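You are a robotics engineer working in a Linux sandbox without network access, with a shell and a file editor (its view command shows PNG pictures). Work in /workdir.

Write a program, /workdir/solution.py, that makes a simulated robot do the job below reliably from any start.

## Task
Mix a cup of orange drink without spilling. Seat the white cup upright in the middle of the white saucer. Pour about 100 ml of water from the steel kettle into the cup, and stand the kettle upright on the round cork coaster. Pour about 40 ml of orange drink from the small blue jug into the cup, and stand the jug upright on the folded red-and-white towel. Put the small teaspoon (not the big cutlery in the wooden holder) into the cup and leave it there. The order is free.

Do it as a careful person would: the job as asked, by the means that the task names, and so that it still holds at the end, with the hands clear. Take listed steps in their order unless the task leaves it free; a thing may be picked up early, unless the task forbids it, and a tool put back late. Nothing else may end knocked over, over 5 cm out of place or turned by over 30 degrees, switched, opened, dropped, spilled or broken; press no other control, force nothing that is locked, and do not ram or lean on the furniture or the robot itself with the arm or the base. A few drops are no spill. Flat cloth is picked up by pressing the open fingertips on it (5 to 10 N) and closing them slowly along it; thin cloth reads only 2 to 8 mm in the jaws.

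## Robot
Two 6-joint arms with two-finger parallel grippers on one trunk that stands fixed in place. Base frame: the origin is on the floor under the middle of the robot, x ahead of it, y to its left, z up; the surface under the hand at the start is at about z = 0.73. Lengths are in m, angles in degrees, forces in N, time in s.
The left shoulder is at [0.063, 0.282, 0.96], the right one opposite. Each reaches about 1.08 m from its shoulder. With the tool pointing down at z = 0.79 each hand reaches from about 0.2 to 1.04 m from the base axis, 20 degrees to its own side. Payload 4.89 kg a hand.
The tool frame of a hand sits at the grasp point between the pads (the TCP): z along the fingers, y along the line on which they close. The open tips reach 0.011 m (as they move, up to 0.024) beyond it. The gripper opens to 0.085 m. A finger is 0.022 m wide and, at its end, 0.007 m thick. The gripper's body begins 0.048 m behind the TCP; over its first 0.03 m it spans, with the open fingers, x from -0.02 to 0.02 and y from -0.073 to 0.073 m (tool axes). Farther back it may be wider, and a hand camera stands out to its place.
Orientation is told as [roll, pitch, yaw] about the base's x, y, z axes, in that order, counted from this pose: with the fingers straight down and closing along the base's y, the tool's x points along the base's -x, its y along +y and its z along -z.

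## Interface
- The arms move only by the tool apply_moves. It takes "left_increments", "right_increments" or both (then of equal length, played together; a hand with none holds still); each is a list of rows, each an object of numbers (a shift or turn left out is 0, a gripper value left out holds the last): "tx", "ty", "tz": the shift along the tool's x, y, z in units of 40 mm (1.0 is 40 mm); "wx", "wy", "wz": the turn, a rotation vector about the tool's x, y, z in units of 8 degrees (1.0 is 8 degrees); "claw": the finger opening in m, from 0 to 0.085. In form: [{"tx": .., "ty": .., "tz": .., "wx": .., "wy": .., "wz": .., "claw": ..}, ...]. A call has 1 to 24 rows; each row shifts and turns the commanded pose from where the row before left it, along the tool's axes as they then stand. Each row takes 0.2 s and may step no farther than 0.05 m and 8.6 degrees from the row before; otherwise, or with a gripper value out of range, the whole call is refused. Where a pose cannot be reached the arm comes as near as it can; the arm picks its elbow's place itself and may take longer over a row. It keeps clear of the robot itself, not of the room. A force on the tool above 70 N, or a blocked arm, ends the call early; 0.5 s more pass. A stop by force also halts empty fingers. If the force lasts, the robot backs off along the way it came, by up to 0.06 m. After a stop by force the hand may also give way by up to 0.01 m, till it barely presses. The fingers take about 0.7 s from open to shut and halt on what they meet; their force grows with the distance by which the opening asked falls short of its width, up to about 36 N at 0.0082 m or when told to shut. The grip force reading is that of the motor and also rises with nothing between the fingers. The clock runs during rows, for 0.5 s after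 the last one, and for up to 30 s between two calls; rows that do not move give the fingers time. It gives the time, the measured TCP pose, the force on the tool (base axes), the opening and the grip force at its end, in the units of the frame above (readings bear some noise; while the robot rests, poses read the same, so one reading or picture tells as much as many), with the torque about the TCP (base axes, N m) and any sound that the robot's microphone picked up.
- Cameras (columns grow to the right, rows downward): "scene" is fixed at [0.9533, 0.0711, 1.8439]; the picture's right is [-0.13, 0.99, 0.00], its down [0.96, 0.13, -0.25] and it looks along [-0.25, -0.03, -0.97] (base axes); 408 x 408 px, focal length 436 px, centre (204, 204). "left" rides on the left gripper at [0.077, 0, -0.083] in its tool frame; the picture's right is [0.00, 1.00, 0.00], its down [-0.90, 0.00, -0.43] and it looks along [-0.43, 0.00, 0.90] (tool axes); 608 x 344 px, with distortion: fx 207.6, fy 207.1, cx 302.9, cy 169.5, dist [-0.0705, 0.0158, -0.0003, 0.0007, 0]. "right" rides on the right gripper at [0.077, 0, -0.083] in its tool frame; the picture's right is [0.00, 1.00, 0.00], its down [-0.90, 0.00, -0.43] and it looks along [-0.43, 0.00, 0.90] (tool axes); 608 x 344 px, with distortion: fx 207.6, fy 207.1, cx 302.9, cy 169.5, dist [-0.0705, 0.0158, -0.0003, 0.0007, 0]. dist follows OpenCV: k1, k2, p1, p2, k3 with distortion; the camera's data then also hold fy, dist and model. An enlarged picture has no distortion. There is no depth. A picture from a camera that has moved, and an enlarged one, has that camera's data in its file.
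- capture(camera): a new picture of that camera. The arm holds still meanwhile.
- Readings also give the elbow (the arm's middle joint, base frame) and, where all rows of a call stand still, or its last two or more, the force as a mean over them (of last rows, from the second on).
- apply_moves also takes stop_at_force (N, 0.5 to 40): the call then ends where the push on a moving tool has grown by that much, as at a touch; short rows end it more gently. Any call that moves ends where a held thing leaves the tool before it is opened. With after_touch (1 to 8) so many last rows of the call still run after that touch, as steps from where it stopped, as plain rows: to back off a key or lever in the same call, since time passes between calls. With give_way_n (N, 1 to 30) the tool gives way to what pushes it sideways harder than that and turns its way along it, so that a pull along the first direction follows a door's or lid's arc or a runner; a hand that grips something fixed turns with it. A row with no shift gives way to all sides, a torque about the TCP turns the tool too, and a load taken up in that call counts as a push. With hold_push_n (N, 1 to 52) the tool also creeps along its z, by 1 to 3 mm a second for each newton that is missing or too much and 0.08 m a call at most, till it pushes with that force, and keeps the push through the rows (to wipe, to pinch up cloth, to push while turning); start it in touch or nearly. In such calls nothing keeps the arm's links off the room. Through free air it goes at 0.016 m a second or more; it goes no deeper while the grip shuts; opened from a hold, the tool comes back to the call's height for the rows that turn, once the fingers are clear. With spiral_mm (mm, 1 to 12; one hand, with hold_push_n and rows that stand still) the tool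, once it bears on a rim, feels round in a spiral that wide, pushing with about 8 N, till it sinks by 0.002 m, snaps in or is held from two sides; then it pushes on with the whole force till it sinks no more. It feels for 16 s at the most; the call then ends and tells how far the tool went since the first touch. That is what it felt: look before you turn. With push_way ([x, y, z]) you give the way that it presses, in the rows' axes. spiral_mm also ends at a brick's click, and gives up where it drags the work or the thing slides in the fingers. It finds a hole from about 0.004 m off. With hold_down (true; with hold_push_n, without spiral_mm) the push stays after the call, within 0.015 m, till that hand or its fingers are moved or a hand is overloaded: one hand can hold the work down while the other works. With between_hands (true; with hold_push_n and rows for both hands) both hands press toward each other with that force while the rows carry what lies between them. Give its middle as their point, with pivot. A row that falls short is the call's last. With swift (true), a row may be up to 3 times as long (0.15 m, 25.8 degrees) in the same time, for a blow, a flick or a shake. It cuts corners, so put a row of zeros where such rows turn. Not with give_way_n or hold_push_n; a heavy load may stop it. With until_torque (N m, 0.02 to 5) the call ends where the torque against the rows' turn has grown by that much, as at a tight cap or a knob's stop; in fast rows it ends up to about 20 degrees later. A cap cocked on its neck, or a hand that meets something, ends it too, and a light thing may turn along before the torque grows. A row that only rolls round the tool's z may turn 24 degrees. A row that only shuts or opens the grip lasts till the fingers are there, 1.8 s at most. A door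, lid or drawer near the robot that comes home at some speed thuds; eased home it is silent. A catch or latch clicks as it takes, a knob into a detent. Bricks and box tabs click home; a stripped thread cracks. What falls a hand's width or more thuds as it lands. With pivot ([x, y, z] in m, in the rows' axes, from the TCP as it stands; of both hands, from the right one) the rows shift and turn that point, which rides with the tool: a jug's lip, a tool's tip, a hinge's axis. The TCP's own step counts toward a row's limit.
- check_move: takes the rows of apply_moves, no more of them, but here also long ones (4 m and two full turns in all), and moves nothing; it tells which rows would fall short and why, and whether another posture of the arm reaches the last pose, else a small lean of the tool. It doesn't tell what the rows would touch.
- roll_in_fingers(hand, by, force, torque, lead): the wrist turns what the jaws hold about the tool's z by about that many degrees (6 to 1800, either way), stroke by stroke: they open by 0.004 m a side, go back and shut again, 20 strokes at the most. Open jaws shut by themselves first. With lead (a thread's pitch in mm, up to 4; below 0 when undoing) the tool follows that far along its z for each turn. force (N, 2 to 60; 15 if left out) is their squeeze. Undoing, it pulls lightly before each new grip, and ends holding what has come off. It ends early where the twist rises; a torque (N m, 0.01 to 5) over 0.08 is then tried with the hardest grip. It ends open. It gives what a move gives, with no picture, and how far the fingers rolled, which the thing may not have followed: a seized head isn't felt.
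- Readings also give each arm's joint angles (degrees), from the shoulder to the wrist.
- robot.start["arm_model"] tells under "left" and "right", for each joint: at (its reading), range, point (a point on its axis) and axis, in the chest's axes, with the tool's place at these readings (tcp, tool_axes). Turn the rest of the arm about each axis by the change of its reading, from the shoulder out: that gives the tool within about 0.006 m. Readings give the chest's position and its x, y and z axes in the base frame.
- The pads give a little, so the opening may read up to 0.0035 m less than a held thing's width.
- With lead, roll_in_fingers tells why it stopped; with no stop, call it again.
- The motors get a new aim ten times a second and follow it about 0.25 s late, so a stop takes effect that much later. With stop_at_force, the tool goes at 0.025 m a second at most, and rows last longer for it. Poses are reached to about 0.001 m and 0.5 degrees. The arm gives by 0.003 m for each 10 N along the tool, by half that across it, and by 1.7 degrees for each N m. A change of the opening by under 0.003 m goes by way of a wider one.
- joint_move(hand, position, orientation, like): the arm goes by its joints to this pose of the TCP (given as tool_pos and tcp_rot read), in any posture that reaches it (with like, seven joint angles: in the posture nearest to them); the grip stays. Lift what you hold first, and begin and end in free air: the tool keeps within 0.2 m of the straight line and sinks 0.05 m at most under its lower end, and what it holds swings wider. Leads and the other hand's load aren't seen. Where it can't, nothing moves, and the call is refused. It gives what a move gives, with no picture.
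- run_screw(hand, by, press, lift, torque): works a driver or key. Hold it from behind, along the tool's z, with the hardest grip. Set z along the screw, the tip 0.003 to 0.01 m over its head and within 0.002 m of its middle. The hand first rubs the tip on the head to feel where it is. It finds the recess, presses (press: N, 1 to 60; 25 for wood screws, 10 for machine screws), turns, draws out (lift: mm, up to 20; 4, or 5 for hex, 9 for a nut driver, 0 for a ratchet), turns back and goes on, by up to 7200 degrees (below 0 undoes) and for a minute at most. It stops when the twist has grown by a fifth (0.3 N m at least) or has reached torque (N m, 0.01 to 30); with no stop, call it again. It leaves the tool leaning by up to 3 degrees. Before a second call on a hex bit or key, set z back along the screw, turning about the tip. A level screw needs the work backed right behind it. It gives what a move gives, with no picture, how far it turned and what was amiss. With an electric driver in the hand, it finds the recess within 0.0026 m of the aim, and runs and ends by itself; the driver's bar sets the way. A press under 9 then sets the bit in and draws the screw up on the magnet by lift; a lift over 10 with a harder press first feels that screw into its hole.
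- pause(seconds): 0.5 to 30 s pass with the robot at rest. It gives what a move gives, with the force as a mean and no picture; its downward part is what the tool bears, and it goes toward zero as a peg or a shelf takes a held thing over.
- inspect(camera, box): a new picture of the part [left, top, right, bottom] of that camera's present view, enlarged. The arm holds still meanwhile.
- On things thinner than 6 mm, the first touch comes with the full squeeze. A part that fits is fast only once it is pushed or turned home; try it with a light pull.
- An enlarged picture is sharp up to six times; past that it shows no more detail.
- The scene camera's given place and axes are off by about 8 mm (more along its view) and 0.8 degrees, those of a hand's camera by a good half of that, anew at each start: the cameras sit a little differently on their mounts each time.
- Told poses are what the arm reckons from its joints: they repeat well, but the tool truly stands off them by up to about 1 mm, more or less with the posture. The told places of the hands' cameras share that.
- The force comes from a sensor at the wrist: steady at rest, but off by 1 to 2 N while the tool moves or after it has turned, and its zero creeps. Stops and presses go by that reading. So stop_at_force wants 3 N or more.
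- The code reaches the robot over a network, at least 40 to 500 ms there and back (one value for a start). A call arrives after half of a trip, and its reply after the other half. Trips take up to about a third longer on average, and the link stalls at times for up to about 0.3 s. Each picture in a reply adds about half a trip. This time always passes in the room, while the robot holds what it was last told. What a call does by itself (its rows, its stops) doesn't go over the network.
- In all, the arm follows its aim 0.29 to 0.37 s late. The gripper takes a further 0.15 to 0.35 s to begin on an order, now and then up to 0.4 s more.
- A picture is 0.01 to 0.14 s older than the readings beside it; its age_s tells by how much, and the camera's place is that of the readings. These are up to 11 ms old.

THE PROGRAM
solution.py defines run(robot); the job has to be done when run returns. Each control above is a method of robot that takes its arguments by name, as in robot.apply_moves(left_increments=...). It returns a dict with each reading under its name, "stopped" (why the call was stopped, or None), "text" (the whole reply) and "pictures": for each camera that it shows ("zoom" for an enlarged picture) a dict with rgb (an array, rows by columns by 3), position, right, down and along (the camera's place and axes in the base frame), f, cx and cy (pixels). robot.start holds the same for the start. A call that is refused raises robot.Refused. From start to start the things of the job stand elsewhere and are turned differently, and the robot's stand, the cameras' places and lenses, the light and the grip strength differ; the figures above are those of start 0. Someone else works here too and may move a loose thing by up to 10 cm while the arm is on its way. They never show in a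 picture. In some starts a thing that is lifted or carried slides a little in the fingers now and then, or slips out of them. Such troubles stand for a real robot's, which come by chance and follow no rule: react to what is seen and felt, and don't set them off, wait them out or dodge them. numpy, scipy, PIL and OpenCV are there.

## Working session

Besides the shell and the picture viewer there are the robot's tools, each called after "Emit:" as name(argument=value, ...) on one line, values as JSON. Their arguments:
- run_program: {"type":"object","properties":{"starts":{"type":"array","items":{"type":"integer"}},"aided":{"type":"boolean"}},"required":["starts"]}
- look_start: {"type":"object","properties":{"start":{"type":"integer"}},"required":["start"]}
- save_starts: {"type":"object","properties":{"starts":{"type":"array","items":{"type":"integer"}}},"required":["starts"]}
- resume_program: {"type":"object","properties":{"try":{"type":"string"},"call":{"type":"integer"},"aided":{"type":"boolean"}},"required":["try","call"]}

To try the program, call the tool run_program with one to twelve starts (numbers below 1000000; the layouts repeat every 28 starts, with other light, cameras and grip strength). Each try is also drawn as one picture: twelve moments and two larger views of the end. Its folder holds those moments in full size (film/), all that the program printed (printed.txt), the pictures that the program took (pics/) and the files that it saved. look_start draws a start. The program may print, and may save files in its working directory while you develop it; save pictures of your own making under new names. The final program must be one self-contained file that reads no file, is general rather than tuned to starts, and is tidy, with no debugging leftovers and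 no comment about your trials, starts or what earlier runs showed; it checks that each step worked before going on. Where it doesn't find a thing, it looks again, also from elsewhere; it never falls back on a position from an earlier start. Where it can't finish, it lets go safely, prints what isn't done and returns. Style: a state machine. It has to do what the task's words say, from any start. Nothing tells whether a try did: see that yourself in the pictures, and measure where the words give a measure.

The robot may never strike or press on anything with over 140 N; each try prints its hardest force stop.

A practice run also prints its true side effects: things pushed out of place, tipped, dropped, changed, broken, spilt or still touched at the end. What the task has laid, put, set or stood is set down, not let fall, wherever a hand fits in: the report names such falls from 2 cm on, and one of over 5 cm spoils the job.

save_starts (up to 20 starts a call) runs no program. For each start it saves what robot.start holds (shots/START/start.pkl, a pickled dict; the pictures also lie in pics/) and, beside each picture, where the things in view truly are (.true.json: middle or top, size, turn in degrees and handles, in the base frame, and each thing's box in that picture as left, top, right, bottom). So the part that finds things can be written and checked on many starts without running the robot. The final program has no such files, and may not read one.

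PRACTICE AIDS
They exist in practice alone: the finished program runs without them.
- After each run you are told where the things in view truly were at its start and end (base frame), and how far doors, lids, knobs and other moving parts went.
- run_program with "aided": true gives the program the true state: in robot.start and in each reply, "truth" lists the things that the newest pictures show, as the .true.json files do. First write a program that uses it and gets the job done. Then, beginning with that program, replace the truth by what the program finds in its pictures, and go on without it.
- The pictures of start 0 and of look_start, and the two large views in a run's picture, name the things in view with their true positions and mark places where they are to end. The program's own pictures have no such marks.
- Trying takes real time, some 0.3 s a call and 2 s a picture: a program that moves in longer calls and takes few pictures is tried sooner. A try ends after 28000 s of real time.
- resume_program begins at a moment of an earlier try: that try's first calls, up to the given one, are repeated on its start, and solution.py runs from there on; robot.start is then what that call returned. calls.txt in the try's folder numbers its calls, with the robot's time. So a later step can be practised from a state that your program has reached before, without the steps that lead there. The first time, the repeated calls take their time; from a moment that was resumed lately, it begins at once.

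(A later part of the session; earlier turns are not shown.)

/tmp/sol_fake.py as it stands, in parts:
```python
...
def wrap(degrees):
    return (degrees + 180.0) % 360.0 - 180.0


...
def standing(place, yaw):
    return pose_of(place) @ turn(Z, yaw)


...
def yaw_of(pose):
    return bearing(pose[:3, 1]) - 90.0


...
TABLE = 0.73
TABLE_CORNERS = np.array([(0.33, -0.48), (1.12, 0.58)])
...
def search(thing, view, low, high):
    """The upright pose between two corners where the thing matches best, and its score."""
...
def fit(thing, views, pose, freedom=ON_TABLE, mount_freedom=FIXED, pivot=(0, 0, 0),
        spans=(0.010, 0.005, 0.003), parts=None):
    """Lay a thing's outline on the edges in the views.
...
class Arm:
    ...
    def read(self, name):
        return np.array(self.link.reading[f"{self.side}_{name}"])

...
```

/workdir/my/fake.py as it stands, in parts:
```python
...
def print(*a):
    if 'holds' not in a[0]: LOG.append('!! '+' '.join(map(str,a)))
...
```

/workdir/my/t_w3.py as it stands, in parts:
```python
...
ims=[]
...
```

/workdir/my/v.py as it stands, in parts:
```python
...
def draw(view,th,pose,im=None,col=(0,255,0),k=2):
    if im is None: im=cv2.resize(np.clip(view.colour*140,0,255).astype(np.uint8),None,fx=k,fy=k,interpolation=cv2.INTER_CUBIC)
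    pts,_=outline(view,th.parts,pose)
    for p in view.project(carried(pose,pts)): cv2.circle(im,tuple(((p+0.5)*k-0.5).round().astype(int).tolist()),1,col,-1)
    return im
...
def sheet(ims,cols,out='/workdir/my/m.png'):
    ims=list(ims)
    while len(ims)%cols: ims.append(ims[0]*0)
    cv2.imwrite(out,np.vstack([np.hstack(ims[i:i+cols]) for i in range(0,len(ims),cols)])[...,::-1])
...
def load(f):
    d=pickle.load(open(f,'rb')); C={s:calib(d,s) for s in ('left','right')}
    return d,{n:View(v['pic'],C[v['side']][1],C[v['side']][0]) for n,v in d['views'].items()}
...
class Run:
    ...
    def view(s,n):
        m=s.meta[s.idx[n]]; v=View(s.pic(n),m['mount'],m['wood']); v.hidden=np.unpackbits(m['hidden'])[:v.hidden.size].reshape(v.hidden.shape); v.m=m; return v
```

Emit:
run_program(starts=[41,46,48,49,51,28,29,30,34,40,52,53], aided=true)

```text
start 41: the program ran to its end; ended at 1277 s after 431 calls; force stops 0; side effects: milk jug tipped; spilled 117 ml or g; milk jug was dropped, not set down; something was spilt; picture: runs/021_start41/film.png
truly, at the start (base frame, m): cup middle [0.713, -0.034, 0.762], turned -10.0 degrees; saucer top [0.848, 0.164, 0.735], turned -147.0 degrees; electric kettle middle [0.928, -0.216, 0.831], turned -95.0 degrees; coaster middle [0.682, -0.299, 0.733], turned -4.0 degrees; milk jug middle [0.539, -0.057, 0.78], turned 167.0 degrees; folded tea towel middle [0.496, -0.286, 0.738], turned 64.0 degrees; teaspoon middle [0.438, 0.059, 0.737], turned 8.0 degrees; kettle switch middle [0.923, -0.273, 0.929], turned to -0.0 degrees (shut 0.0, open 14.0); kettle lid middle [0.931, -0.182, 0.924], turned to -0.0 degrees (shut 0.0, open 82.0)
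truly, at the end (base frame, m): cup middle [0.838, 0.174, 0.767], turned 145.0 degrees; saucer top [0.848, 0.164, 0.735], turned -147.0 degrees; electric kettle middle [0.679, -0.339, 0.837], turned -96.0 degrees; coaster middle [0.681, -0.299, 0.733], turned -4.0 degrees; milk jug middle [0.609, -0.184, 0.759], turned -110.0 degrees; folded tea towel middle [0.496, -0.286, 0.738], turned 64.0 degrees; teaspoon middle [0.839, 0.135, 0.792], turned 68.0 degrees; kettle switch middle [0.673, -0.395, 0.935], turned to 0.0 degrees (shut 0.0, open 14.0); kettle lid middle [0.683, -0.304, 0.93], turned to -0.0 degrees (shut 0.0, open 82.0)
truly, parts that move: kettle switch turns from 0 (shut) to 14 (open) degrees: -0 at the start, -0 to -0 on the way, 0 at the end; kettle lid turns from 0 (shut) to 82 (open) degrees: -0 at the start, -0 to -0 on the way, -0 at the end
pour_drink: the jug slipped out of the left hand
pour_drink: the jug is not where it was
pour_drink: the jug is not where it was
pour_drink: the jug is not where it was
pour_drink: the jug is not where it was
park_jug: the jug is not where it was
park_jug: the jug is not where it was
park_jug: the jug is not where it was
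park_jug: the jug is not where it was
park_jug: the jug is not where it was
Not done: pour the orange drink
Not done: stand the jug on the towel
Not done: pour the water

start 46: the program crashed; ended at 680 s after 444 calls; force stops 0; side effects: none; picture: runs/021_start46/film.png
truly, at the start (base frame, m): cup middle [0.644, 0.371, 0.762], turned 118.0 degrees; saucer top [0.838, 0.256, 0.735], turned 18.0 degrees; electric kettle middle [0.953, -0.025, 0.831], turned -94.0 degrees; coaster middle [0.732, -0.173, 0.733], turned -2.0 degrees; milk jug middle [0.621, 0.139, 0.78], turned -146.0 degrees; folded tea towel middle [0.544, -0.216, 0.738], turned 66.0 degrees; teaspoon middle [0.479, 0.109, 0.737], turned 123.0 degrees; kettle switch middle [0.949, -0.081, 0.929], turned to -0.0 degrees (shut 0.0, open 14.0); silver sachet middle [0.787, 0.398, 0.733]; kettle lid middle [0.955, 0.01, 0.924], turned to -0.0 degrees (shut 0.0, open 82.0)
truly, at the end (base frame, m): cup middle [0.831, 0.269, 0.767], turned 117.0 degrees; saucer top [0.838, 0.256, 0.735], turned 18.0 degrees; electric kettle middle [0.738, -0.205, 0.837], turned -80.0 degrees; coaster middle [0.731, -0.172, 0.733], turned -2.0 degrees; milk jug middle [0.541, -0.191, 0.797], turned 87.0 degrees; folded tea towel middle [0.544, -0.216, 0.738], turned 66.0 degrees; teaspoon middle [0.858, 0.234, 0.79], turned 145.0 degrees
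truly, parts that move: kettle switch turns from 0 (shut) to 14 (open) degrees: -0 at the start, -0 to -0 on the way, 0 at the end; kettle lid turns from 0 (shut) to 82 (open) degrees: -0 at the start, -0 to -0 on the way, -0 at the end
The cup holds 46 ml of drink.
The cup holds 89 ml of water.
add_spoon: the teaspoon slipped out of the left hand
Traceback (most recent call last):
  File "solution.py", line 1866, in run
    _S['job'] = Job(robot); _S['job'].run()
                            ~~~~~~~~~~~~~^^
  File "solution.py", line 1638, in run
    state = state()
  File "solution.py", line 1830, in g
    r = f(self, *a, **k)
  File "solution.py", line 1652, in survey
    missing = self.eyes.survey([thing for thing in self.room.things if thing not in covered])
  File "solution.py", line 1830, in g
    r = f(self, *a, **k)
  File "solution.py", line 1121, in survey
    views.append(self.look(self.arms[side], np.array(target), 0.25, 0.55, steep, above=14))
                 ~~~~~~~~~^^^^^^^^^^^^^^^^^^^^^^^^^^^^^^^^^^^^^^^^^^^^^^^^^^^^^^^^^^^^^^^^
  File "solution.py", line 1092, in look
    self.room.travel(arm, pose)
    ~~~~~~~~~~~~~~~~^^^^^^^^^^^
  File "solution.py", line 1019, in travel
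    arm.follow(arm.frames(angles)[4])
    ~~~~~~~~~~^^^^^^^^^^^^^^^^^^^^^^^
  File "solution.py", line 846, in follow
    stopped = self.send(self.rows_through(poses), **({"stop_at_force": touch} if touch else {}))
  File "solution.py", line 802, in send
    stopped = self.link.call("apply_moves", **{f"{self.side}_increments": rows}, **options)["stopped"]
              ~~~~~~~~~~~~~~^^^^^^^^^^^^^^^^^^^^^^^^^^^^^^^^^^^^^^^^^^^^^^^^^^^^^^^^^^^^^^^
  File "solution.py", line 1819, in call
    if _time.time() - _S['t0'] > _S.get('limit', 5000): raise RuntimeError('real time limit')
                                                        ^^^^^^^^^^^^^^^^^^^^^^^^^^^^^^^^^^^^^
RuntimeError: real time limit

start 48: the program ran to its end; ended at 901 s after 476 calls; force stops 0; side effects: none; picture: runs/021_start48/film.png
truly, at the start (base frame, m): cup middle [0.55, 0.215, 0.762], turned -90.0 degrees; saucer top [0.777, 0.222, 0.735], turned 177.0 degrees; electric kettle middle [0.812, 0.011, 0.831], turned -174.0 degrees; coaster middle [0.703, -0.34, 0.733], turned -70.0 degrees; milk jug middle [0.601, 0.052, 0.78], turned -1.0 degrees; folded tea towel middle [0.477, -0.215, 0.738], turned -180.0 degrees; teaspoon middle [0.422, 0.02, 0.737], turned 98.0 degrees; kettle switch middle [0.756, 0.005, 0.929], turned to -0.0 degrees (shut 0.0, open 14.0); silver sachet middle [0.787, 0.348, 0.733]; saucer middle [0.777, 0.222, 0.741], turned 177.0 degrees; kettle lid middle [0.847, 0.014, 0.924], turned to -0.0 degrees (shut 0.0, open 82.0); matt spoon middle [0.977, 0.198, 0.805], turned -35.0 degrees; matt spoon middle [0.98, 0.205, 0.802], turned -41.0 degrees; wooden cutlery holder middle [0.968, 0.21, 0.776], turned -91.0 degrees; matt fork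 middle [0.985, 0.196, 0.806], turned -51.0 degrees
truly, at the end (base frame, m): cup middle [0.777, 0.206, 0.767], turned -92.0 degrees; saucer top [0.777, 0.222, 0.735], turned 177.0 degrees; electric kettle middle [0.714, -0.382, 0.837], turned -73.0 degrees; milk jug middle [0.482, -0.2, 0.797], turned 60.0 degrees; folded tea towel middle [0.477, -0.215, 0.738], turned -180.0 degrees; teaspoon middle [0.783, 0.188, 0.792], turned 98.0 degrees; kettle switch middle [0.731, -0.436, 0.935], turned to 0.0 degrees (shut 0.0, open 14.0); kettle lid middle [0.703, -0.349, 0.93], turned to -0.0 degrees (shut 0.0, open 82.0)
truly, parts that move: kettle switch turns from 0 (shut) to 14 (open) degrees: -0 at the start, -0 to -0 on the way, 0 at the end; kettle lid turns from 0 (shut) to 82 (open) degrees: -0 at the start, -0 to -0 on the way, -0 at the end
survey: not found: kettle
survey: not found: kettle
The cup holds 40 ml of drink.
The cup holds 97 ml of water.

start 49: the program ran to its end; ended at 1003 s after 458 calls; force stops 0; side effects: none; picture: runs/021_start49/film.png
truly, at the start (base frame, m): cup middle [0.58, 0.239, 0.762], turned -72.0 degrees; saucer top [0.731, 0.15, 0.735], turned -90.0 degrees; electric kettle middle [0.889, -0.174, 0.831], turned -12.0 degrees; coaster middle [0.644, -0.256, 0.733], turned 140.0 degrees; milk jug middle [0.378, -0.087, 0.78], turned -176.0 degrees; folded tea towel middle [0.424, -0.295, 0.738], turned 178.0 degrees; teaspoon middle [0.425, 0.324, 0.737], turned -12.0 degrees; silver sachet middle [0.737, 0.298, 0.733]; kettle lid middle [0.854, -0.166, 0.924], turned to -0.0 degrees (shut 0.0, open 82.0); saucer middle [0.731, 0.15, 0.741], turned -90.0 degrees; kettle switch middle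 [0.944, -0.186, 0.929], turned to -0.0 degrees (shut 0.0, open 14.0); matt spoon middle [0.966, 0.148, 0.805], turned -35.0 degrees; matt spoon middle [0.969, 0.155, 0.802], turned -41.0 degrees; matt fork middle [0.974, 0.146, 0.806], turned -51.0 degrees; wooden cutlery holder middle [0.957, 0.16, 0.776], turned -91.0 degrees
truly, at the end (base frame, m): cup middle [0.739, 0.137, 0.767], turned -63.0 degrees; saucer top [0.731, 0.15, 0.735], turned -90.0 degrees; electric kettle middle [0.647, -0.291, 0.837], turned -83.0 degrees; coaster middle [0.644, -0.255, 0.733], turned 140.0 degrees; milk jug middle [0.409, -0.276, 0.797], turned 132.0 degrees; folded tea towel middle [0.424, -0.295, 0.738], turned 178.0 degrees; teaspoon middle [0.72, 0.174, 0.79], turned -67.0 degrees; kettle switch middle [0.654, -0.347, 0.935], turned to 0.0 degrees (shut 0.0, open 14.0); kettle lid middle [0.643, -0.256, 0.93], turned to -0.0 degrees (shut 0.0, open 82.0)
truly, parts that move: kettle lid turns from 0 (shut) to 82 (open) degrees: -0 at the start, -0 to -0 on the way, -0 at the end; kettle switch turns from 0 (shut) to 14 (open) degrees: -0 at the start, -0 to -0 on the way, 0 at the end
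seat_cup: the cup has gone from in front of the hand
pour_drink: the jug has slid too far in the fingers
The cup holds 37 ml of drink.
The cup holds 97 ml of water.
add_spoon: the teaspoon slipped out of the left hand

start 51: the program ran to its end; ended at 584 s after 334 calls; force stops 0; side effects: none; picture: runs/021_start51/film.png
truly, at the start (base frame, m): cup middle [0.62, 0.126, 0.762], turned -90.0 degrees; saucer top [0.77, 0.109, 0.735], turned -13.0 degrees; electric kettle middle [0.961, -0.245, 0.831], turned -80.0 degrees; coaster middle [0.735, -0.283, 0.733], turned -31.0 degrees; milk jug middle [0.638, -0.074, 0.78], turned 151.0 degrees; folded tea towel middle [0.508, -0.316, 0.738], turned 54.0 degrees; teaspoon middle [0.518, 0.114, 0.737], turned -106.0 degrees; saucer middle [0.77, 0.109, 0.741], turned -13.0 degrees; silver sachet middle [0.787, 0.348, 0.733]
truly, at the end (base frame, m): cup middle [0.773, 0.094, 0.767], turned -88.0 degrees; saucer top [0.77, 0.109, 0.735], turned -13.0 degrees; electric kettle middle [0.737, -0.324, 0.837], turned -81.0 degrees; coaster middle [0.735, -0.283, 0.733], turned -30.0 degrees; milk jug middle [0.518, -0.328, 0.797], turned -59.0 degrees; folded tea towel middle [0.508, -0.316, 0.738], turned 54.0 degrees; teaspoon middle [0.781, 0.139, 0.791], turned -106.0 degrees; kettle switch middle [0.746, -0.38, 0.935], turned to 0.0 degrees (shut 0.0, open 14.0)
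truly, parts that move: kettle lid turns from 0 (shut) to 82 (open) degrees: -0 at the start, -0 to -0 on the way, -0 at the end; kettle switch turns from 0 (shut) to 14 (open) degrees: -0 at the start, -0 to -0 on the way, 0 at the end
The cup holds 37 ml of drink.
The cup holds 93 ml of water.

start 28: the program ran to its end; ended at 901 s after 396 calls; force stops 0; side effects: none; picture: runs/021_start28/film.png
truly, at the start (base frame, m): cup middle [0.624, 0.223, 0.762], turned -161.0 degrees; saucer top [0.855, 0.222, 0.735], turned -155.0 degrees; electric kettle middle [0.956, -0.115, 0.831], turned -12.0 degrees; coaster middle [0.726, -0.056, 0.733], turned 135.0 degrees; milk jug middle [0.557, -0.002, 0.78], turned 82.0 degrees; folded tea towel middle [0.576, -0.248, 0.738], turned 176.0 degrees; teaspoon middle [0.541, 0.371, 0.737], turned 123.0 degrees; silver sachet middle [0.787, 0.398, 0.733]; kettle lid middle [0.921, -0.107, 0.924], turned to -0.0 degrees (shut 0.0, open 82.0); saucer middle [0.855, 0.222, 0.741], turned -155.0 degrees; kettle switch middle [1.011, -0.127, 0.929], turned to -0.0 degrees (shut 0.0, open 14.0)
truly, at the end (base frame, m): cup middle [0.842, 0.219, 0.767], turned -168.0 degrees; saucer top [0.855, 0.222, 0.735], turned -155.0 degrees; electric kettle middle [0.761, -0.077, 0.837], turned -34.0 degrees; coaster middle [0.725, -0.056, 0.733], turned 135.0 degrees; milk jug middle [0.572, -0.234, 0.797], turned 85.0 degrees; folded tea towel middle [0.576, -0.248, 0.738], turned 176.0 degrees; teaspoon middle [0.874, 0.195, 0.791], turned 122.0 degrees
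truly, parts that move: kettle lid turns from 0 (shut) to 82 (open) degrees: -0 at the start, -0 to -0 on the way, -0 at the end; kettle switch turns from 0 (shut) to 14 (open) degrees: -0 at the start, -0 to -0 on the way, 0 at the end
The cup holds 37 ml of drink.
The cup holds 100 ml of water.

start 29: the program ran to its end; ended at 646 s after 388 calls; force stops 0; side effects: none; picture: runs/021_start29/film.png
truly, at the start (base frame, m): cup middle [0.552, 0.265, 0.762], turned -90.0 degrees; saucer top [0.726, 0.245, 0.735], turned -144.0 degrees; electric kettle middle [0.891, -0.002, 0.831], turned 14.0 degrees; coaster middle [0.664, -0.213, 0.733], turned -160.0 degrees; milk jug middle [0.576, 0.005, 0.78], turned 140.0 degrees; folded tea towel middle [0.466, -0.207, 0.738], turned -91.0 degrees; teaspoon middle [0.466, 0.114, 0.737], turned -90.0 degrees; silver sachet middle [0.787, 0.398, 0.733]; kettle lid middle [0.857, -0.011, 0.924], turned to -0.0 degrees (shut 0.0, open 82.0); saucer middle [0.726, 0.245, 0.741], turned -144.0 degrees; kettle switch middle [0.946, 0.012, 0.929], turned to -0.0 degrees (shut 0.0, open 14.0); car leaflet middle [0.809, -0.502, 0.729], its own corners [[0.946, -0.383, 0.729], [0.651, -0.412, 0.729], [0.672, -0.621, 0.729], [0.967, -0.592, 0.73]], 100% lying open; wooden cutlery holder middle [0.971, 0.26, 0.776], turned -91.0 degrees; matt spoon middle [0.98, 0.248, 0.805], turned -35.0 degrees
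truly, at the end (base frame, m): cup middle [0.725, 0.229, 0.767], turned -87.0 degrees; saucer top [0.726, 0.245, 0.735], turned -144.0 degrees; electric kettle middle [0.668, -0.252, 0.837], turned -74.0 degrees; coaster middle [0.664, -0.213, 0.733], turned -160.0 degrees; milk jug middle [0.44, -0.209, 0.797], turned 179.0 degrees; folded tea towel middle [0.466, -0.207, 0.738], turned -91.0 degrees; teaspoon middle [0.723, 0.275, 0.791], turned -89.0 degrees; kettle switch middle [0.683, -0.306, 0.935], turned to 0.0 degrees (shut 0.0, open 14.0); kettle lid middle [0.658, -0.218, 0.93], turned to -0.0 degrees (shut 0.0, open 82.0)
truly, parts that move: kettle lid turns from 0 (shut) to 82 (open) degrees: -0 at the start, -0 to -0 on the way, -0 at the end; kettle switch turns from 0 (shut) to 14 (open) degrees: -0 at the start, -0 to -0 on the way, 0 at the end
The cup holds 35 ml of drink.
The cup holds 94 ml of water.

start 30: the program ran to its end; ended at 730 s after 390 calls; force stops 0; side effects: none; picture: runs/021_start30/film.png
truly, at the start (base frame, m): cup middle [0.557, 0.265, 0.762], turned -90.0 degrees; saucer top [0.704, 0.263, 0.735], turned 85.0 degrees; electric kettle middle [0.953, -0.007, 0.831], turned 161.0 degrees; coaster middle [0.729, -0.247, 0.733], turned -39.0 degrees; milk jug middle [0.681, 0.093, 0.78], turned -46.0 degrees; folded tea towel middle [0.502, -0.216, 0.738], turned 74.0 degrees; teaspoon middle [0.471, 0.412, 0.737], turned -150.0 degrees; kettle switch middle [0.899, 0.011, 0.929], turned to -0.0 degrees (shut 0.0, open 14.0); saucer middle [0.704, 0.263, 0.741], turned 85.0 degrees
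truly, at the end (base frame, m): cup middle [0.704, 0.248, 0.767], turned -90.0 degrees; saucer top [0.704, 0.263, 0.735], turned 85.0 degrees; electric kettle middle [0.73, -0.207, 0.837], turned 88.0 degrees; coaster middle [0.729, -0.248, 0.733], turned -39.0 degrees; milk jug middle [0.484, -0.21, 0.797], turned 157.0 degrees; folded tea towel middle [0.502, -0.216, 0.738], turned 74.0 degrees; teaspoon middle [0.731, 0.279, 0.791], turned -152.0 degrees
truly, parts that move: kettle switch turns from 0 (shut) to 14 (open) degrees: -0 at the start, -0 to -0 on the way, 0 at the end; kettle lid turns from 0 (shut) to 82 (open) degrees: -0 at the start, -0 to -0 on the way, -0 at the end
seat_cup: the cup has gone from in front of the hand
The cup holds 36 ml of drink.
The cup holds 103 ml of water.

start 34: the program crashed; ended at 874 s after 463 calls; force stops 0; side effects: kettle tipped; kettle is still touched; picture: runs/021_start34/film.png
truly, at the start (base frame, m): cup middle [0.579, 0.268, 0.762], turned -60.0 degrees; saucer top [0.821, 0.214, 0.735], turned -84.0 degrees; electric kettle middle [0.904, -0.077, 0.831], turned -79.0 degrees; coaster middle [0.699, -0.234, 0.733], turned 14.0 degrees; milk jug middle [0.69, -0.009, 0.78], turned -25.0 degrees; folded tea towel middle [0.432, -0.224, 0.738], turned 113.0 degrees; teaspoon middle [0.414, 0.015, 0.737], turned -145.0 degrees; kettle switch middle [0.914, -0.133, 0.929], turned to -0.0 degrees (shut 0.0, open 14.0); kettle lid middle [0.897, -0.042, 0.924], turned to -0.0 degrees (shut 0.0, open 82.0); silver sachet middle [0.737, 0.398, 0.733]; saucer middle [0.821, 0.214, 0.741], turned -84.0 degrees; car leaflet middle [0.759, -0.502, 0.729], its own corners [[0.896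, -0.383, 0.729], [0.601, -0.412, 0.729], [0.622, -0.621, 0.729], [0.917, -0.592, 0.73]], 100% lying open
truly, at the end (base frame, m): cup middle [0.836, 0.21, 0.767], turned -21.0 degrees; saucer top [0.821, 0.214, 0.735], turned -84.0 degrees; electric kettle middle [0.81, 0.053, 0.918], turned -98.0 degrees; coaster middle [0.699, -0.234, 0.733], turned 14.0 degrees; milk jug middle [0.432, -0.199, 0.797], turned 85.0 degrees; folded tea towel middle [0.432, -0.224, 0.738], turned 113.0 degrees; teaspoon middle [0.414, 0.015, 0.737], turned -145.0 degrees; kettle switch middle [0.811, 0.092, 1.024], turned to -0.0 degrees (shut 0.0, open 14.0); kettle lid middle [0.819, 0.146, 0.95], turned to -0.0 degrees (shut 0.0, open 82.0); matt spoon middle [0.997, 0.15, 0.805], turned -35.0 degrees; matt fork middle [1.005, 0.148, 0.806], turned -51.0 degrees; matt spoon middle [1.0, 0.157, 0.802], turned -41.0 degrees; wooden cutlery holder middle [0.988, 0.162, 0.776], turned -91.0 degrees; saucer middle [0.821, 0.214, 0.741], turned -84.0 degrees; silver sachet middle [0.737, 0.398, 0.733]
truly, parts that move: kettle switch turns from 0 (shut) to 14 (open) degrees: -0 at the start, -0 to -0 on the way, -0 at the end; kettle lid turns from 0 (shut) to 82 (open) degrees: -0 at the start, -0 to -0 on the way, -0 at the end
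seat_cup: the cup has gone from in front of the hand
pour_drink: the cup has moved
The cup holds 39 ml of drink.
Traceback (most recent call last):
  File "solution.py", line 1866, in run
    _S['job'] = Job(robot); _S['job'].run()
                            ~~~~~~~~~~~~~^^
  File "solution.py", line 1638, in run
    state = state()
  File "solution.py", line 1830, in g
    r = f(self, *a, **k)
  File "solution.py", line 1729, in pour_water
    water = self.hands.pour(arm, self.drink + WATER_ML) - self.drink
            ~~~~~~~~~~~~~~~^^^^^^^^^^^^^^^^^^^^^^^^^^^^
  File "solution.py", line 1545, in pour
    self.eyes.track(arm)
    ~~~~~~~~~~~~~~~^^^^^
  File "solution.py", line 1830, in g
    r = f(self, *a, **k)
  File "solution.py", line 1188, in track
    view = self.frame(watcher, thing)
  File "solution.py", line 1167, in frame
    return self.snap(arm, (low + high) / 2, 0.6 * (high - low).max() + 0.015)
           ~~~~~~~~~^^^^^^^^^^^^^^^^^^^^^^^^^^^^^^^^^^^^^^^^^^^^^^^^^^^^^^^^^
  File "solution.py", line 1836, in snap
    v = _snap(self, arm, target, half); _S['fits'] = 0
  File "solution.py", line 1077, in snap
    picture = self.link.call("inspect", camera=arm.side, box=box)["pictures"]["zoom"]
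              ~~~~~~~~~~~~~~^^^^^^^^^^^^^^^^^^^^^^^^^^^^^^^^^^^^^
  File "solution.py", line 1819, in call
    if _time.time() - _S['t0'] > _S.get('limit', 5000): raise RuntimeError('real time limit')
                                                        ^^^^^^^^^^^^^^^^^^^^^^^^^^^^^^^^^^^^^
RuntimeError: real time limit

start 40: the program ran to its end; ended at 652 s after 386 calls; force stops 0; side effects: none; picture: runs/021_start40/film.png
truly, at the start (base frame, m): cup middle [0.629, 0.233, 0.762], turned -54.0 degrees; saucer top [0.815, 0.147, 0.735], turned -22.0 degrees; electric kettle middle [0.968, -0.195, 0.831], turned -15.0 degrees; coaster middle [0.742, -0.158, 0.733], turned -83.0 degrees; milk jug middle [0.627, 0.064, 0.78], turned -110.0 degrees; folded tea towel middle [0.503, -0.328, 0.738], turned 63.0 degrees; teaspoon middle [0.464, -0.081, 0.737], turned -62.0 degrees
truly, at the end (base frame, m): cup middle [0.824, 0.135, 0.767], turned -49.0 degrees; saucer top [0.815, 0.147, 0.735], turned -22.0 degrees; electric kettle middle [0.763, -0.194, 0.837], turned -50.0 degrees; coaster middle [0.741, -0.157, 0.733], turned -82.0 degrees; milk jug middle [0.511, -0.315, 0.797], turned 48.0 degrees; folded tea towel middle [0.503, -0.328, 0.738], turned 63.0 degrees; teaspoon middle [0.845, 0.145, 0.79], turned 177.0 degrees
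truly, parts that move: kettle lid turns from 0 (shut) to 82 (open) degrees: -0 at the start, -0 to -0 on the way, -0 at the end; kettle switch turns from 0 (shut) to 14 (open) degrees: -0 at the start, -0 to -0 on the way, 0 at the end
The cup holds 38 ml of drink.
The cup holds 99 ml of water.

start 52: the program ran to its end; ended at 1352 s after 522 calls; force stops 0; side effects: none; picture: runs/021_start52/film.png
truly, at the start (base frame, m): cup middle [0.643, 0.168, 0.762], turned 164.0 degrees; saucer top [0.861, 0.162, 0.735], turned 144.0 degrees; electric kettle middle [0.979, -0.128, 0.831], turned -173.0 degrees; coaster middle [0.806, -0.314, 0.733], turned -39.0 degrees; milk jug middle [0.674, 0.001, 0.78], turned 25.0 degrees; folded tea towel middle [0.6, -0.32, 0.738], turned -64.0 degrees; teaspoon middle [0.448, 0.298, 0.737], turned -176.0 degrees; kettle switch middle [0.923, -0.135, 0.929], turned to -0.0 degrees (shut 0.0, open 14.0); car leaflet middle [0.809, -0.552, 0.729], its own corners [[0.946, -0.433, 0.729], [0.651, -0.462, 0.729], [0.672, -0.671, 0.729], [0.967, -0.642, 0.73]], 100% lying open; kettle lid middle [1.014, -0.125, 0.924], turned to -0.0 degrees (shut 0.0, open 82.0); silver sachet middle [0.787, 0.348, 0.733]; saucer middle [0.861, 0.162, 0.741], turned 144.0 degrees
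truly, at the end (base frame, m): cup middle [0.845, 0.165, 0.767], turned 167.0 degrees; saucer top [0.861, 0.162, 0.735], turned 144.0 degrees; electric kettle middle [0.979, -0.128, 0.831], turned -173.0 degrees; coaster middle [0.806, -0.314, 0.733], turned -39.0 degrees; milk jug middle [0.602, -0.307, 0.797], turned 72.0 degrees; folded tea towel middle [0.6, -0.32, 0.738], turned -64.0 degrees; teaspoon middle [0.892, 0.162, 0.792], turned -176.0 degrees
truly, parts that move: kettle switch turns from 0 (shut) to 14 (open) degrees: -0 at the start, -0 to -0 on the way, -0 at the end; kettle lid turns from 0 (shut) to 82 (open) degrees: -0 at the start, -0 to -0 on the way, -0 at the end
The cup holds 37 ml of drink.
pour_water: no pinch can turn the kettle
pour_water: no pinch can turn the kettle
pour_water: no pinch can turn the kettle
pour_water: no pinch can turn the kettle
pour_water: no pinch can turn the kettle
park_kettle: no pinch can turn the kettle
park_kettle: no pinch can turn the kettle
park_kettle: no pinch can turn the kettle
park_kettle: no pinch can turn the kettle
park_kettle: no pinch can turn the kettle
Not done: pour the water
Not done: stand the kettle on the coaster

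start 53: the program ran to its end; ended at 644 s after 360 calls; force stops 0; side effects: none; picture: runs/021_start53/film.png
truly, at the start (base frame, m): cup middle [0.63, 0.357, 0.762], turned 113.0 degrees; saucer top [0.635, 0.136, 0.735], turned -118.0 degrees; electric kettle middle [0.982, -0.13, 0.831], turned -40.0 degrees; coaster middle [0.642, -0.231, 0.733], turned -122.0 degrees; milk jug middle [0.604, -0.079, 0.78], turned -83.0 degrees; folded tea towel middle [0.456, -0.331, 0.738], turned -8.0 degrees; teaspoon middle [0.418, 0.028, 0.737], turned -109.0 degrees; saucer middle [0.635, 0.136, 0.741], turned -118.0 degrees
truly, at the end (base frame, m): cup middle [0.629, 0.151, 0.767], turned 112.0 degrees; saucer top [0.635, 0.136, 0.735], turned -118.0 degrees; electric kettle middle [0.657, -0.265, 0.837], turned -68.0 degrees; coaster middle [0.642, -0.231, 0.733], turned -122.0 degrees; milk jug middle [0.469, -0.34, 0.797], turned -48.0 degrees; folded tea towel middle [0.456, -0.331, 0.738], turned -8.0 degrees; teaspoon middle [0.645, 0.167, 0.791], turned -110.0 degrees; kettle switch middle [0.679, -0.318, 0.935], turned to 0.0 degrees (shut 0.0, open 14.0); kettle lid middle [0.644, -0.233, 0.93], turned to -0.0 degrees (shut 0.0, open 82.0)
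truly, parts that move: kettle lid turns from 0 (shut) to 82 (open) degrees: -0 at the start, -0 to -0 on the way, -0 at the end; kettle switch turns from 0 (shut) to 14 (open) degrees: -0 at the start, -0 to -0 on the way, 0 at the end
The cup holds 43 ml of drink.
The cup holds 96 ml of water.
```

```bash
cd /workdir; grep -h "==== real" runs/021_start51/log.txt; for s in 41 46 48 49 51 28 29 30 34 40 52 53; do echo -n "$s: "; grep "==== real" runs/021_start$s/log.txt | tail -1; done; wc -l /tmp/st/a.txt; grep -c FAIL /tmp/st/a.txt; grep '!!' /tmp/st/a.txt | cut -c1-420
```

```text
   0.0 #0 survey ======== real 0
  49.7 #22 calibrate ======== real 179
 110.9 #41 seat_cup ======== real 344
 172.0 #74 pour_drink ======== real 586
 262.5 #145 park_jug ======== real 1354
 323.1 #188 pour_water ======== real 1540
 419.1 #271 park_kettle ======== real 2978
 519.6 #307 add_spoon ======== real 3230
 566.9 #326 verify ======== real 3350
 580.6 #333 finish ======== real 3383
41: 1272.6 #430 finish ======== real 3994
46:  676.9 #442 survey ======== real 4997
48:  896.6 #475 finish ======== real 4860
49:  999.2 #457 finish ======== real 4732
51:  580.6 #333 finish ======== real 3383
28:  896.3 #395 finish ======== real 4700
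29:  641.8 #387 finish ======== real 3700
30:  725.8 #389 finish ======== real 3952
34:  758.1 #362 pour_water ======== real 3180
40:  649.2 #385 finish ======== real 3656
52: 1348.1 #521 finish ======== real 3942
53:  639.9 #359 finish ======== real 4706
112 /tmp/st/a.txt
1
16 towel[-4  2] 16: cpu 9 sim 712 pics 206 calls 207 | cup l; jug l y-98 -3,-0,-10; slip68; az-108 eye18/44/0.40; slip64; slip60; !! park_jug: the jug has slid too far in the fingers x1; PUTDOWN; jug l y72 -3,-0,-10; kettle r y-103 0,10,0; az84 eye51/36/0.39; teaspoon l
17 kettle[4 6] 17: cpu 16 sim 774 pics 212 calls 226 | cup l; jug l y-58 -3,-0,-10; az-60 eye-75/29/0.49; slip68; slip64; slip60; !! park_jug: the jug has slid too far in the fingers x1; PUTDOWN; jug l y120 -3,-0,-10; kettle l y93 -3,-4,-9; kettle r y123 -0,-10,-0; az0 eye60/28/0.36; teaspoon l
44 jug[0 6] 16: cpu 8 sim 710 pics 203 calls 206 | cup l; jug l y-84 -3,-0,-10; slip68; az-108 eye18/44/0.40; slip64; slip60; !! park_jug: the jug has slid too far in the fingers x1; PUTDOWN; jug l y72 -3,-0,-10; slip66; kettle r y-103 0,10,0; az84 eye51/36/0.39; teaspoon l
45 teaspoon[-8 -2] 17: cpu 11 sim 745 pics 212 calls 220 | cup l; jug l y-58 -3,-0,-10; az-60 eye-75/29/0.49; slip68; slip64; slip60; !! park_jug: the jug has slid too far in the fingers x1; PUTDOWN; jug l y120 -3,-0,-10; kettle r y97 -0,-10,-0; az0 eye60/28/0.36; teaspoon l
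72 teaspoon[5 0] 16: cpu 8 sim 711 pics 206 calls 207 | cup l; jug l y-98 -3,-0,-10; slip68; az-108 eye18/44/0.40; slip64; slip60; !! park_jug: the jug has slid too far in the fingers x1; PUTDOWN; jug l y72 -3,-0,-10; kettle r y-103 0,10,0; az84 eye51/36/0.39; teaspoon l
73 kettle[-2  5] 17: cpu 12 sim 743 pics 212 calls 220 | cup l; jug l y-58 -3,-0,-10; az-60 eye-75/29/0.49; slip68; slip64; slip60; !! park_jug: the jug has slid too far in the fingers x1; PUTDOWN; jug l y120 -3,-0,-10; kettle r y112 -0,-10,-0; az0 eye60/28/0.36; teaspoon l
84 kettle[1 8] 0: cpu 61 sim 665 pics 153 calls 188 | cup l; jug l y82 -3,-0,-10; az-96 eye-39/37/0.45; !! pour_water: no pinch can turn the kettle x5; kettle r y-8 5,4,-8 TOP; kettle r y-98 0,10,0; teaspoon l FAIL
91 saucer[ 5 -8] 7: cpu 11 sim 649 pics 162 calls 192 | cup l; jug l y138 -3,-0,-10; az-120 eye45/44/0.34; kettle r y95 -0,-10,-0; az-24 eye99/36/0.39; PUTDOWN; kettle r y97 -0,-10,-0; !! park_kettle: FAKE unreachable set_down>lg>let_go>move x1; teaspoon l
100 kettle[-5 -3] 16: cpu 11 sim 711 pics 206 calls 207 | cup l; jug l y-98 -3,-0,-10; slip68; az-108 eye18/44/0.40; slip64; slip60; !! park_jug: the jug has slid too far in the fingers x1; PUTDOWN; jug l y72 -3,-0,-10; kettle r y-117 0,10,0; az84 eye51/36/0.39; teaspoon l
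101 coaster[-6  7] 17: cpu 15 sim 713 pics 204 calls 208 | cup l; jug l y-58 -3,-0,-10; az-60 eye-75/29/0.49; slip68; slip64; slip60; !! park_jug: the jug has slid too far in the fingers x1; PUTDOWN; jug r y120 -3,-0,-10; kettle r y97 -0,-10,-0; az0 eye60/28/0.36; teaspoon l
```

```bash
cd /workdir; awk '/pour_drink ====/{f=1} f' runs/021_start41/log.txt | sed 's/the force on the tool changed by as much as was asked.*\[\[/touch [[/' | head -34 | cut -c1-190
```

```text
 147.2 #67 pour_drink ======== real 437
 157.4 #70 spot True 0.83 0.87 jug [ 0.558 -0.061  0.73 ] y168 t0.0 err[-1  0  0] dy0.9 true_t0.0
 169.4 #74 glance True 0.64 jug [ 0.559 -0.061  0.73 ] y168 t0.0 err[1 0 0] dy0.9 true_t0.0
 176.4 #76 take left w0.0712 F[-0.5 -0.5  0.6] z[-0.305 -0.    -0.952] jug [ 0.559 -0.061  0.73 ] y168 t0.0 err[1 1 0] dy0.9 true_t0.0
 176.4 #76 best_pour worth -0.45 az -120 len 48 top 0.830
 183.3 #78 find_rim rim0.96 cup [0.851 0.167 0.735] y139 t0.0 err[0 1 0] dy-5.7 true_t0.0
 185.6 #80 track True 0.64 k1 jug [ 0.559 -0.061  0.759] y168 t0.1 err[1 1 0] dy0.9 true_t0.0 w0.0712 Fz-3.5
 188.1 #82 track True 0.66 k1 jug [ 0.559 -0.061  0.786] y168 t0.1 err[1 1 1] dy0.9 true_t0.0 w0.0712 Fz-3.7
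 191.0 #83 STOP stopped in row 6 (left hand): the held thing left the tool; the commanded pose is now the measured one [[-0.8, -0.2, -0.2], [-0.9, -0.1, -3.0]]
 191.0 #83 PRINT pour_drink: the jug slipped out of the left hand
 191.0 #83 recover ======== real 612
 191.0 #83 let_go jug [ 0.559 -0.061  0.786] y168 t0.1 err[-32 175  45] dy-84.1 true_t93.0
 207.1 #87 survey ======== real 726
 256.8 #108 survey wall 1.097 missing ['jug']
    cup [0.854 0.169 0.735] y139 t0.0 err[3 3 0] dy-5.7 true_t0.0
    jug [ 0.559 -0.061  0.786] y168 t0.1 err[-33 175  42] dy-82.1 true_t96.0
    kettle [ 0.933 -0.18   0.73 ] y-95 t0.0 err[2 0 1] dy-0.5 true_t0.0
    teaspoon [0.438 0.059 0.73 ] y9 t0.0 err[0 0 0] dy1.2 true_t0.0
    cutlery holder [1.044 0.149 0.73 ] y-1 t0.0
    saucer [0.849 0.165 0.73 ] y-0 t0.0 err[1 1 0]
    towel [ 0.495 -0.284  0.73 ] y66 t0.0 err[-1  2  0]
    coaster [ 0.683 -0.3    0.73 ] y2 t0.0 err[ 1 -1  0]
 256.8 #108 pour_drink ======== real 990
 284.2 #110 spot False 0.57 0.18 jug [ 0.559 -0.061  0.786] y168 t0.1 err[-33 175  42] dy-82.1 true_t96.0
 285.9 #112 spot False 0.6 0.25 jug [ 0.559 -0.061  0.786] y168 t0.1 err[-33 175  42] dy-82.1 true_t96.0
 289.4 #114 spot False 0.51 0.19 jug [ 0.559 -0.061  0.786] y168 t0.1 err[-33 175  42] dy-82.1 true_t96.0
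 293.6 #116 spot False 0.59 0.29 jug [ 0.559 -0.061  0.786] y168 t0.1 err[-33 175  42] dy-82.1 true_t96.0
 293.6 #116 PRINT pour_drink: the jug is not where it was
 293.6 #116 recover ======== real 1147
 298.7 #117 survey ======== real 1163
 351.4 #138 survey wall 1.097 missing ['jug']
    cup [0.853 0.17  0.735] y139 t0.0 err[3 3 0] dy-5.7 true_t0.0
    jug [ 0.559 -0.061  0.786] y168 t0.1 err[-33 175  42] dy-82.1 true_t96.0
    kettle [ 0.934 -0.18   0.73 ] y-95 t0.0 err[3 0 1] dy-0.4 true_t0.0
```

```bash
cd /workdir; F='s/the force on the tool changed by as much as was asked.*\[\[/touch [[/'; for s in 46 49; do echo == $s; awk '/add_spoon ====/{f=1} f' runs/021_start$s/log.txt | sed "$F" | grep -v "spot True" | head -6 | cut -c1-190; done; echo == 46 water;  awk '/pour_water ====/{f=1} /park_kettle ====/{f=0} f' runs/021_start46/log.txt | sed "$F" | awk '/track/{printf "%s t=%s %s %s %s|", $2,$11,$4,$(NF-2),$(NF-1)} /gauge/{printf " %sml@%s\n",$4,$1} /tip/{printf "tip %s ",$4}' | tail -42
```

```text
== 46
 628.4 #424 add_spoon ======== real 4887
 648.1 #432 glance True 0.87 teaspoon [0.479 0.108 0.73 ] y122 t0.0 err[ 0 -1  0] dy-0.5 true_t0.0
 653.8 #434 take left w0.0083 F[ 0.3 -0.6  1.2] z[-0. -0. -1.] teaspoon [0.479 0.108 0.73 ] y122 t0.0 err[ 0  0 -1] dy0.5 true_t2.0
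 667.1 #439 PRINT add_spoon: the teaspoon slipped out of the left hand
 667.1 #439 recover ======== real 4974
 667.1 #439 let_go teaspoon [0.857 0.226 0.812] y122 t45.8 err[ 0  1 25] dy-16.8 true_t42.0
== 49
 779.9 #388 add_spoon ======== real 3820
 803.5 #397 glance True 0.65 teaspoon [0.425 0.325 0.73 ] y-11 t0.0 err[0 1 0] dy0.8 true_t0.0
 809.9 #399 take left w0.0087 F[-0.1  0.  -0.6] z[-0. -0. -1.] teaspoon [0.425 0.325 0.73 ] y-11 t0.0 err[0 1 0] dy0.8 true_t0.0
 827.7 #407 STOP stopped in row 7 (left hand): the held thing left the tool; the commanded pose is now the measured one [[-1.8, 0.1, 0.8], [2.5, 1.6, -1.8]]
 827.7 #407 PRINT add_spoon: the teaspoon slipped out of the left hand
 827.7 #407 recover ======== real 3943
== 46 water
tip 5.0 #261 t=y-58 True true_t50.2 w0.0292| 46.5ml@440.4
tip 4.9 #264 t=y-58 True true_t55.5 w0.0287| 46.6ml@442.8
tip 2.9 #267 t=y-58 True true_t57.5 w0.0287| 47.0ml@444.8
tip 1.1 #270 t=y-62 True true_t57.6 w0.0264| 46.8ml@446.9
tip 1.9 #273 t=y-63 True true_t58.8 w0.0264| 46.6ml@450.0
tip 1.5 #276 t=y-63 True true_t60.3 w0.0264| 46.8ml@451.4
tip 1.1 #279 t=] True true_t61.8 w0.0264| 46.8ml@452.9
tip 1.1 #282 t=y-63 True true_t62.9 w0.0264| 46.5ml@454.3
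tip 1.1 #285 t=y-63 True true_t64.2 w0.0264| 46.5ml@455.8
tip 1.1 #288 t=y-63 True true_t65.0 w0.0264| 43.6ml@457.3
tip 1.1 #291 t=y-63 True true_t65.8 w0.0264| 46.3ml@458.7
tip 1.0 #294 t=y-62 True true_t67.0 w0.0264| 68.5ml@460.4
tip 0.3 #297 t=y-63 True true_t67.0 w0.0264| 63.6ml@461.6
tip 1.1 #300 t=y-62 True true_t68.5 w0.0264| 78.7ml@463.1
tip 0.5 #303 t=y-62 True true_t68.5 w0.0264| 97.2ml@464.3
tip 0.1 #306 t=y-63 True true_t68.7 w0.0264| 116.8ml@465.5
tip -8.0  132.7ml@470.6
tip 2.1 #312 t=y-62 True true_t62.7 w0.0264| 132.4ml@472.3
tip 1.6 #315 t=y-62 True true_t64.0 w0.0264| 132.7ml@473.6
tip 1.0 #318 t=y-62 True true_t65.5 w0.0264| 133.0ml@475.1
tip 0.7 #321 t=y-62 True true_t66.3 w0.0264| 133.0ml@476.6
tip 0.6 #324 t=y-62 True true_t66.3 w0.0264| 132.9ml@477.9
tip 0.6 #327 t=y-62 True true_t67.4 w0.0264| 141.1ml@479.1
tip -8.0  134.5ml@483.7
tip 2.2 #333 t=] True true_t61.4 w0.0264| 134.2ml@485.2
tip 1.5 #336 t=y-62 True true_t63.4 w0.0264| 133.9ml@486.8
tip 0.9 #339 t=y-62 True true_t63.8 w0.0264| 134.2ml@488.2
tip 0.7 #342 t=y-62 True true_t64.4 w0.0264| 134.1ml@489.5
tip 0.6 #345 t=y-62 True true_t65.1 w0.0264| 134.1ml@490.7
tip 0.6 #348 t=y-62 True true_t65.7 w0.0264| 134.2ml@492.2
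tip 0.6 #351 t=y-62 True true_t66.3 w0.0264| 134.2ml@493.7
tip 0.6 #354 t=y-62 True true_t66.8 w0.0264| 142.3ml@494.9
tip -8.0  134.7ml@499.2
tip 2.1 #360 t=y-62 True true_t61.4 w0.0264| 134.9ml@503.1
tip 1.5 #363 t=y-62 True true_t62.5 w0.0264| 134.5ml@505.2
tip 0.9 #366 t=] True true_t63.6 w0.0264| 135.0ml@506.7
tip 0.6 #369 t=y-62 True true_t64.0 w0.0264| 134.6ml@507.9
tip 0.6 #372 t=y-62 True true_t64.4 w0.0264| 135.1ml@509.3
tip 0.6 #375 t=y-62 True true_t65.2 w0.0264| 135.1ml@510.6
tip 0.6 #378 t=y-62 True true_t66.3 w0.0264| 142.1ml@511.8
tip -8.0  134.8ml@516.4
#384 t=y-60 True true_t48.2 w0.0264|#386 t=y-60 True true_t34.0 w0.0264|#388 t=y-60 True true_t22.1 w0.0269|
```

```bash
cd /workdir; F='s/the force on the tool changed by as much as was asked.*\[\[/touch [[/'; for s in 49 30 34; do echo == $s; grep -B3 -A3 "gone from" runs/021_start$s/log.txt | cut -c1-150; done; echo; grep -B8 -A6 "cup has moved" runs/021_start34/log.txt | cut -c1-150; echo == 48; head -34 runs/021_start48/log.txt | grep -E "survey|kettle|holder"; echo == 52; grep -m2 -B4 "no pinch" runs/021_start52/log.txt | cut -c1-150; grep "survey wall" runs/021_start52/log.txt | head -3; grep "holder" runs/021_start52/log.txt | head -2
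```

```text
== 49
  82.1 #32 spot True 0.96 1.0 cup [0.575 0.253 0.73 ] y-73 t0.0 err[0 0 0] dy-0.6 true_t0.0
  82.1 #32 spot False 0.25 0.98 saucer [0.731 0.149 0.73 ] y1 t0.0 err[ 0 -1 -6]
  88.7 #35 glance False rim0.32 cup [0.575 0.253 0.73 ] y-73 t0.0 err[  1 -92   0] dy-2.6 true_t0.0
  88.7 #35 PRINT seat_cup: the cup has gone from in front of the hand
  88.7 #35 recover ======== real 229
  93.2 #36 survey ======== real 239
 109.5 #45 survey wall 1.049 missing []
== 30
  74.8 #33 spot True 0.97 1.0 cup [0.556 0.279 0.73 ] y-90 t0.0 err[-1 -1  0] dy-0.2 true_t0.0
  74.8 #33 spot True 0.49 1.0 saucer [0.704 0.262 0.73 ] y1 t0.0 err[ 0 -1 -6]
  80.7 #36 glance False rim0.34 cup [0.556 0.279 0.73 ] y-90 t0.0 err[40 43  0] dy1.8 true_t0.0
  80.7 #36 PRINT seat_cup: the cup has gone from in front of the hand
  80.7 #36 recover ======== real 160
  85.3 #37 survey ======== real 168
 132.8 #58 survey wall 1.094 missing []
== 34
  83.0 #33 spot True 0.96 1.0 cup [0.57  0.282 0.73 ] y-60 t0.0 err[-1  1  0] dy-0.5 true_t0.0
  83.0 #33 spot False 0.33 0.23 saucer [0.822 0.216 0.73 ] y12 t0.0 err[ 1  2 -6]
  89.0 #36 glance False rim0.27 cup [0.57  0.282 0.73 ] y-60 t0.0 err[ 28 -52   0] dy-3.5 true_t0.0
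  89.0 #36 PRINT seat_cup: the cup has gone from in front of the hand
  89.0 #36 recover ======== real 186
  93.2 #37 survey ======== real 191
 109.5 #46 survey wall 1.055 missing []

 388.9 #180 track True 0.69 k1 jug [0.836 0.346 0.816] y84 t64.4 err[-2  6 -4] dy-0.9 true_t60.0 w0.0707 Fz-7.1
 388.9 #181 gauge 6.6 ml rim0.54
 388.9 #181 tip 2.3
 391.2 #183 track False 0.46 k1 jug [0.836 0.346 0.816] y84 t66.9 err[-2  6 -5] dy-0.9 true_t62.0 w0.0707 Fz-6.8
 395.2 #186 track True 0.69 k1 jug [0.836 0.337 0.813] y84 t46.0 err[-1  5 -6] dy0.0 true_t41.0 w0.0707 Fz-7.9
 398.3 #188 track True 0.65 k1 jug [0.835 0.337 0.792] y84 t30.4 err[-1  3 -7] dy-0.0 true_t26.0 w0.0707 Fz-7.6
 401.3 #190 track True 0.64 k1 jug [0.836 0.343 0.774] y84 t15.5 err[-1  1 -7] dy-0.0 true_t11.0 w0.0707 Fz-8.0
 404.4 #192 track True 0.64 k1 jug [0.836 0.344 0.77 ] y84 t0.2 err[-1  7  4] dy-0.1 true_t5.0 w0.0707 Fz-8.2
 404.4 #192 PRINT pour_drink: the cup has moved
 404.4 #192 recover ======== real 1736
 406.0 #193 put_down 
 407.4 #195 track True 0.65 k1 jug [0.835 0.339 0.765] y84 t0.3 err[-1  7  2] dy-0.2 true_t4.0 w0.0707 Fz-8.4
 409.4 #197 track True 0.62 k1 jug [0.834 0.339 0.756] y84 t0.2 err[-1  8  4] dy-0.6 true_t5.0 w0.0707 Fz-8.1
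 414.2 #198 STOP stopped in row 18 (left hand): the force on the tool changed by as much as was asked; the commanded pose now lies on the row's line, 
 414.2 #198 lower touch True dz [-0.199  0.033 -2.103] F[-0.2 -0.1 -2.8] w0.0707 jug [0.834 0.339 0.728] y84 t0.2 err[-1  8  3] dy0.0 true_t5.0
== 48
   0.0 #0 survey ======== real 0
  50.6 #22 survey wall 1.106 missing ['kettle']
    kettle none
    cutlery holder [0.978 0.194 0.73 ] y-3 t0.0
  50.6 #22 PRINT survey: not found: kettle
  77.8 #23 survey ======== real 216
 125.0 #44 survey wall 1.103 missing ['kettle']
    kettle none
    cutlery holder [0.978 0.195 0.73 ] y88 t0.0
 125.0 #44 PRINT survey: not found: kettle
 152.1 #45 survey ======== real 471
 199.7 #66 survey wall 1.100 missing []
    kettle [0.842 0.001 0.73 ] y-175 t0.0 err[ -6 -14   1] dy-1.2 true_t0.0
    cutlery holder [0.978 0.194 0.73 ] y87 t0.0
== 52
 435.8 #241 spot True 0.92 0.89 jug [ 0.596 -0.326  0.746] y72 t0.0 err[ 0  0 -1] dy-0.0 true_t0.0
 435.8 #241 spot True 0.61 0.46 towel [ 0.6   -0.318  0.73 ] y26 t0.0 err[0 2 0]
 435.8 #241 pour_water ======== real 1795
 439.3 #243 spot True 0.74 0.77 kettle [ 1.016 -0.124  0.73 ] y-173 t0.0 err[1 0 1] dy-0.1 true_t0.0
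 439.3 #243 PRINT pour_water: no pinch can turn the kettle
--
    towel [ 0.599 -0.322  0.73 ] y26 t0.0 err[-1 -2  0]
    coaster [ 0.806 -0.314  0.73 ] y-1 t0.0 err[0 0 0]
 498.9 #265 pour_water ======== real 1982
 531.6 #267 spot True 0.75 0.75 kettle [ 1.016 -0.124  0.73 ] y-173 t0.0 err[0 0 1] dy-0.1 true_t0.0
 531.6 #267 PRINT pour_water: no pinch can turn the kettle
  48.3 #22 survey wall 1.103 missing []
 498.9 #265 survey wall 1.103 missing []
 595.9 #289 survey wall 1.097 missing ['teaspoon']
    cutlery holder [1.045 0.159 0.73 ] y89 t0.0
    cutlery holder [1.042 0.154 0.73 ] y88 t0.0
```

```bash
cd /workdir; python - <<'E'
import json,glob
f=glob.glob('/workdir/shots/0/pics/*scene*.true.json')[0]
for t in json.load(open(f))['things']:
    if t['name'] in('cup','milk jug'): print(t)
import pickle; print(pickle.load(open('/workdir/my/walls.pkl','rb'))[24])
E
cat > my/t_s.py <<'E'
exec(open('my/v.py').read())
r=Run('021_start48'); ims=[]
T=standing((0.848,0.015,TABLE),-174)
for m in r.meta[:9]:
    v=r.view(m['n']); sc,p=search(kettle,v,*TABLE_CORNERS); q,_,sh=fit(kettle,[v],p)
    print(m['n'],m['side'],round(sc,2),round(sh,2),(q[:3,3]-T[:3,3])*1000,round(wrap(yaw_of(q)+174)))
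    im=draw(v,kettle,q); ims.append(cv2.resize(im,(608,346)))
sheet(ims,3)
E
python my/t_s.py
```

```text
{'name': 'cup', 'centre': [0.624, 0.223, 0.762], 'size': [0.122, 0.092, 0.064], 'yaw': -161.0, 'tilt': 0, 'foot_top_z': [0.73, 0.794], 'box': [259, 171, 295, 216]}
{'name': 'milk jug', 'centre': [0.557, -0.002, 0.78], 'size': [0.115, 0.075, 0.1], 'yaw': 82.0, 'tilt': 0, 'foot_top_z': [0.73, 0.83], 'handles': [[0.564, 0.051, 0.794]], 'box': [170, 138, 213, 173]}
(np.float64(1.1132279345349083), np.float64(0.133))
3 left 0.33 0.2 [-483.42  160.2     0.  ] 43
5 left 0.69 0.42 [ -5.28 -13.97   0.  ] -1
8 right 0.34 0.24 [-281.93  -51.22    0.  ] -12
10 right 0.54 0.4 [ 6.84 -8.75  0.  ] 0
13 left 0.33 0.37 [-504.74  298.35    0.  ] 60
15 left 0.15 0.29 [-121.88  167.84    0.  ] 142
17 left 0.45 0.18 [-125.51    2.11    0.  ] 158
20 right 0.37 0.28 [-507.68  -39.2     0.  ] 10
22 right 0.35 0.18 [-158.2  -144.54    0.  ] 148
```

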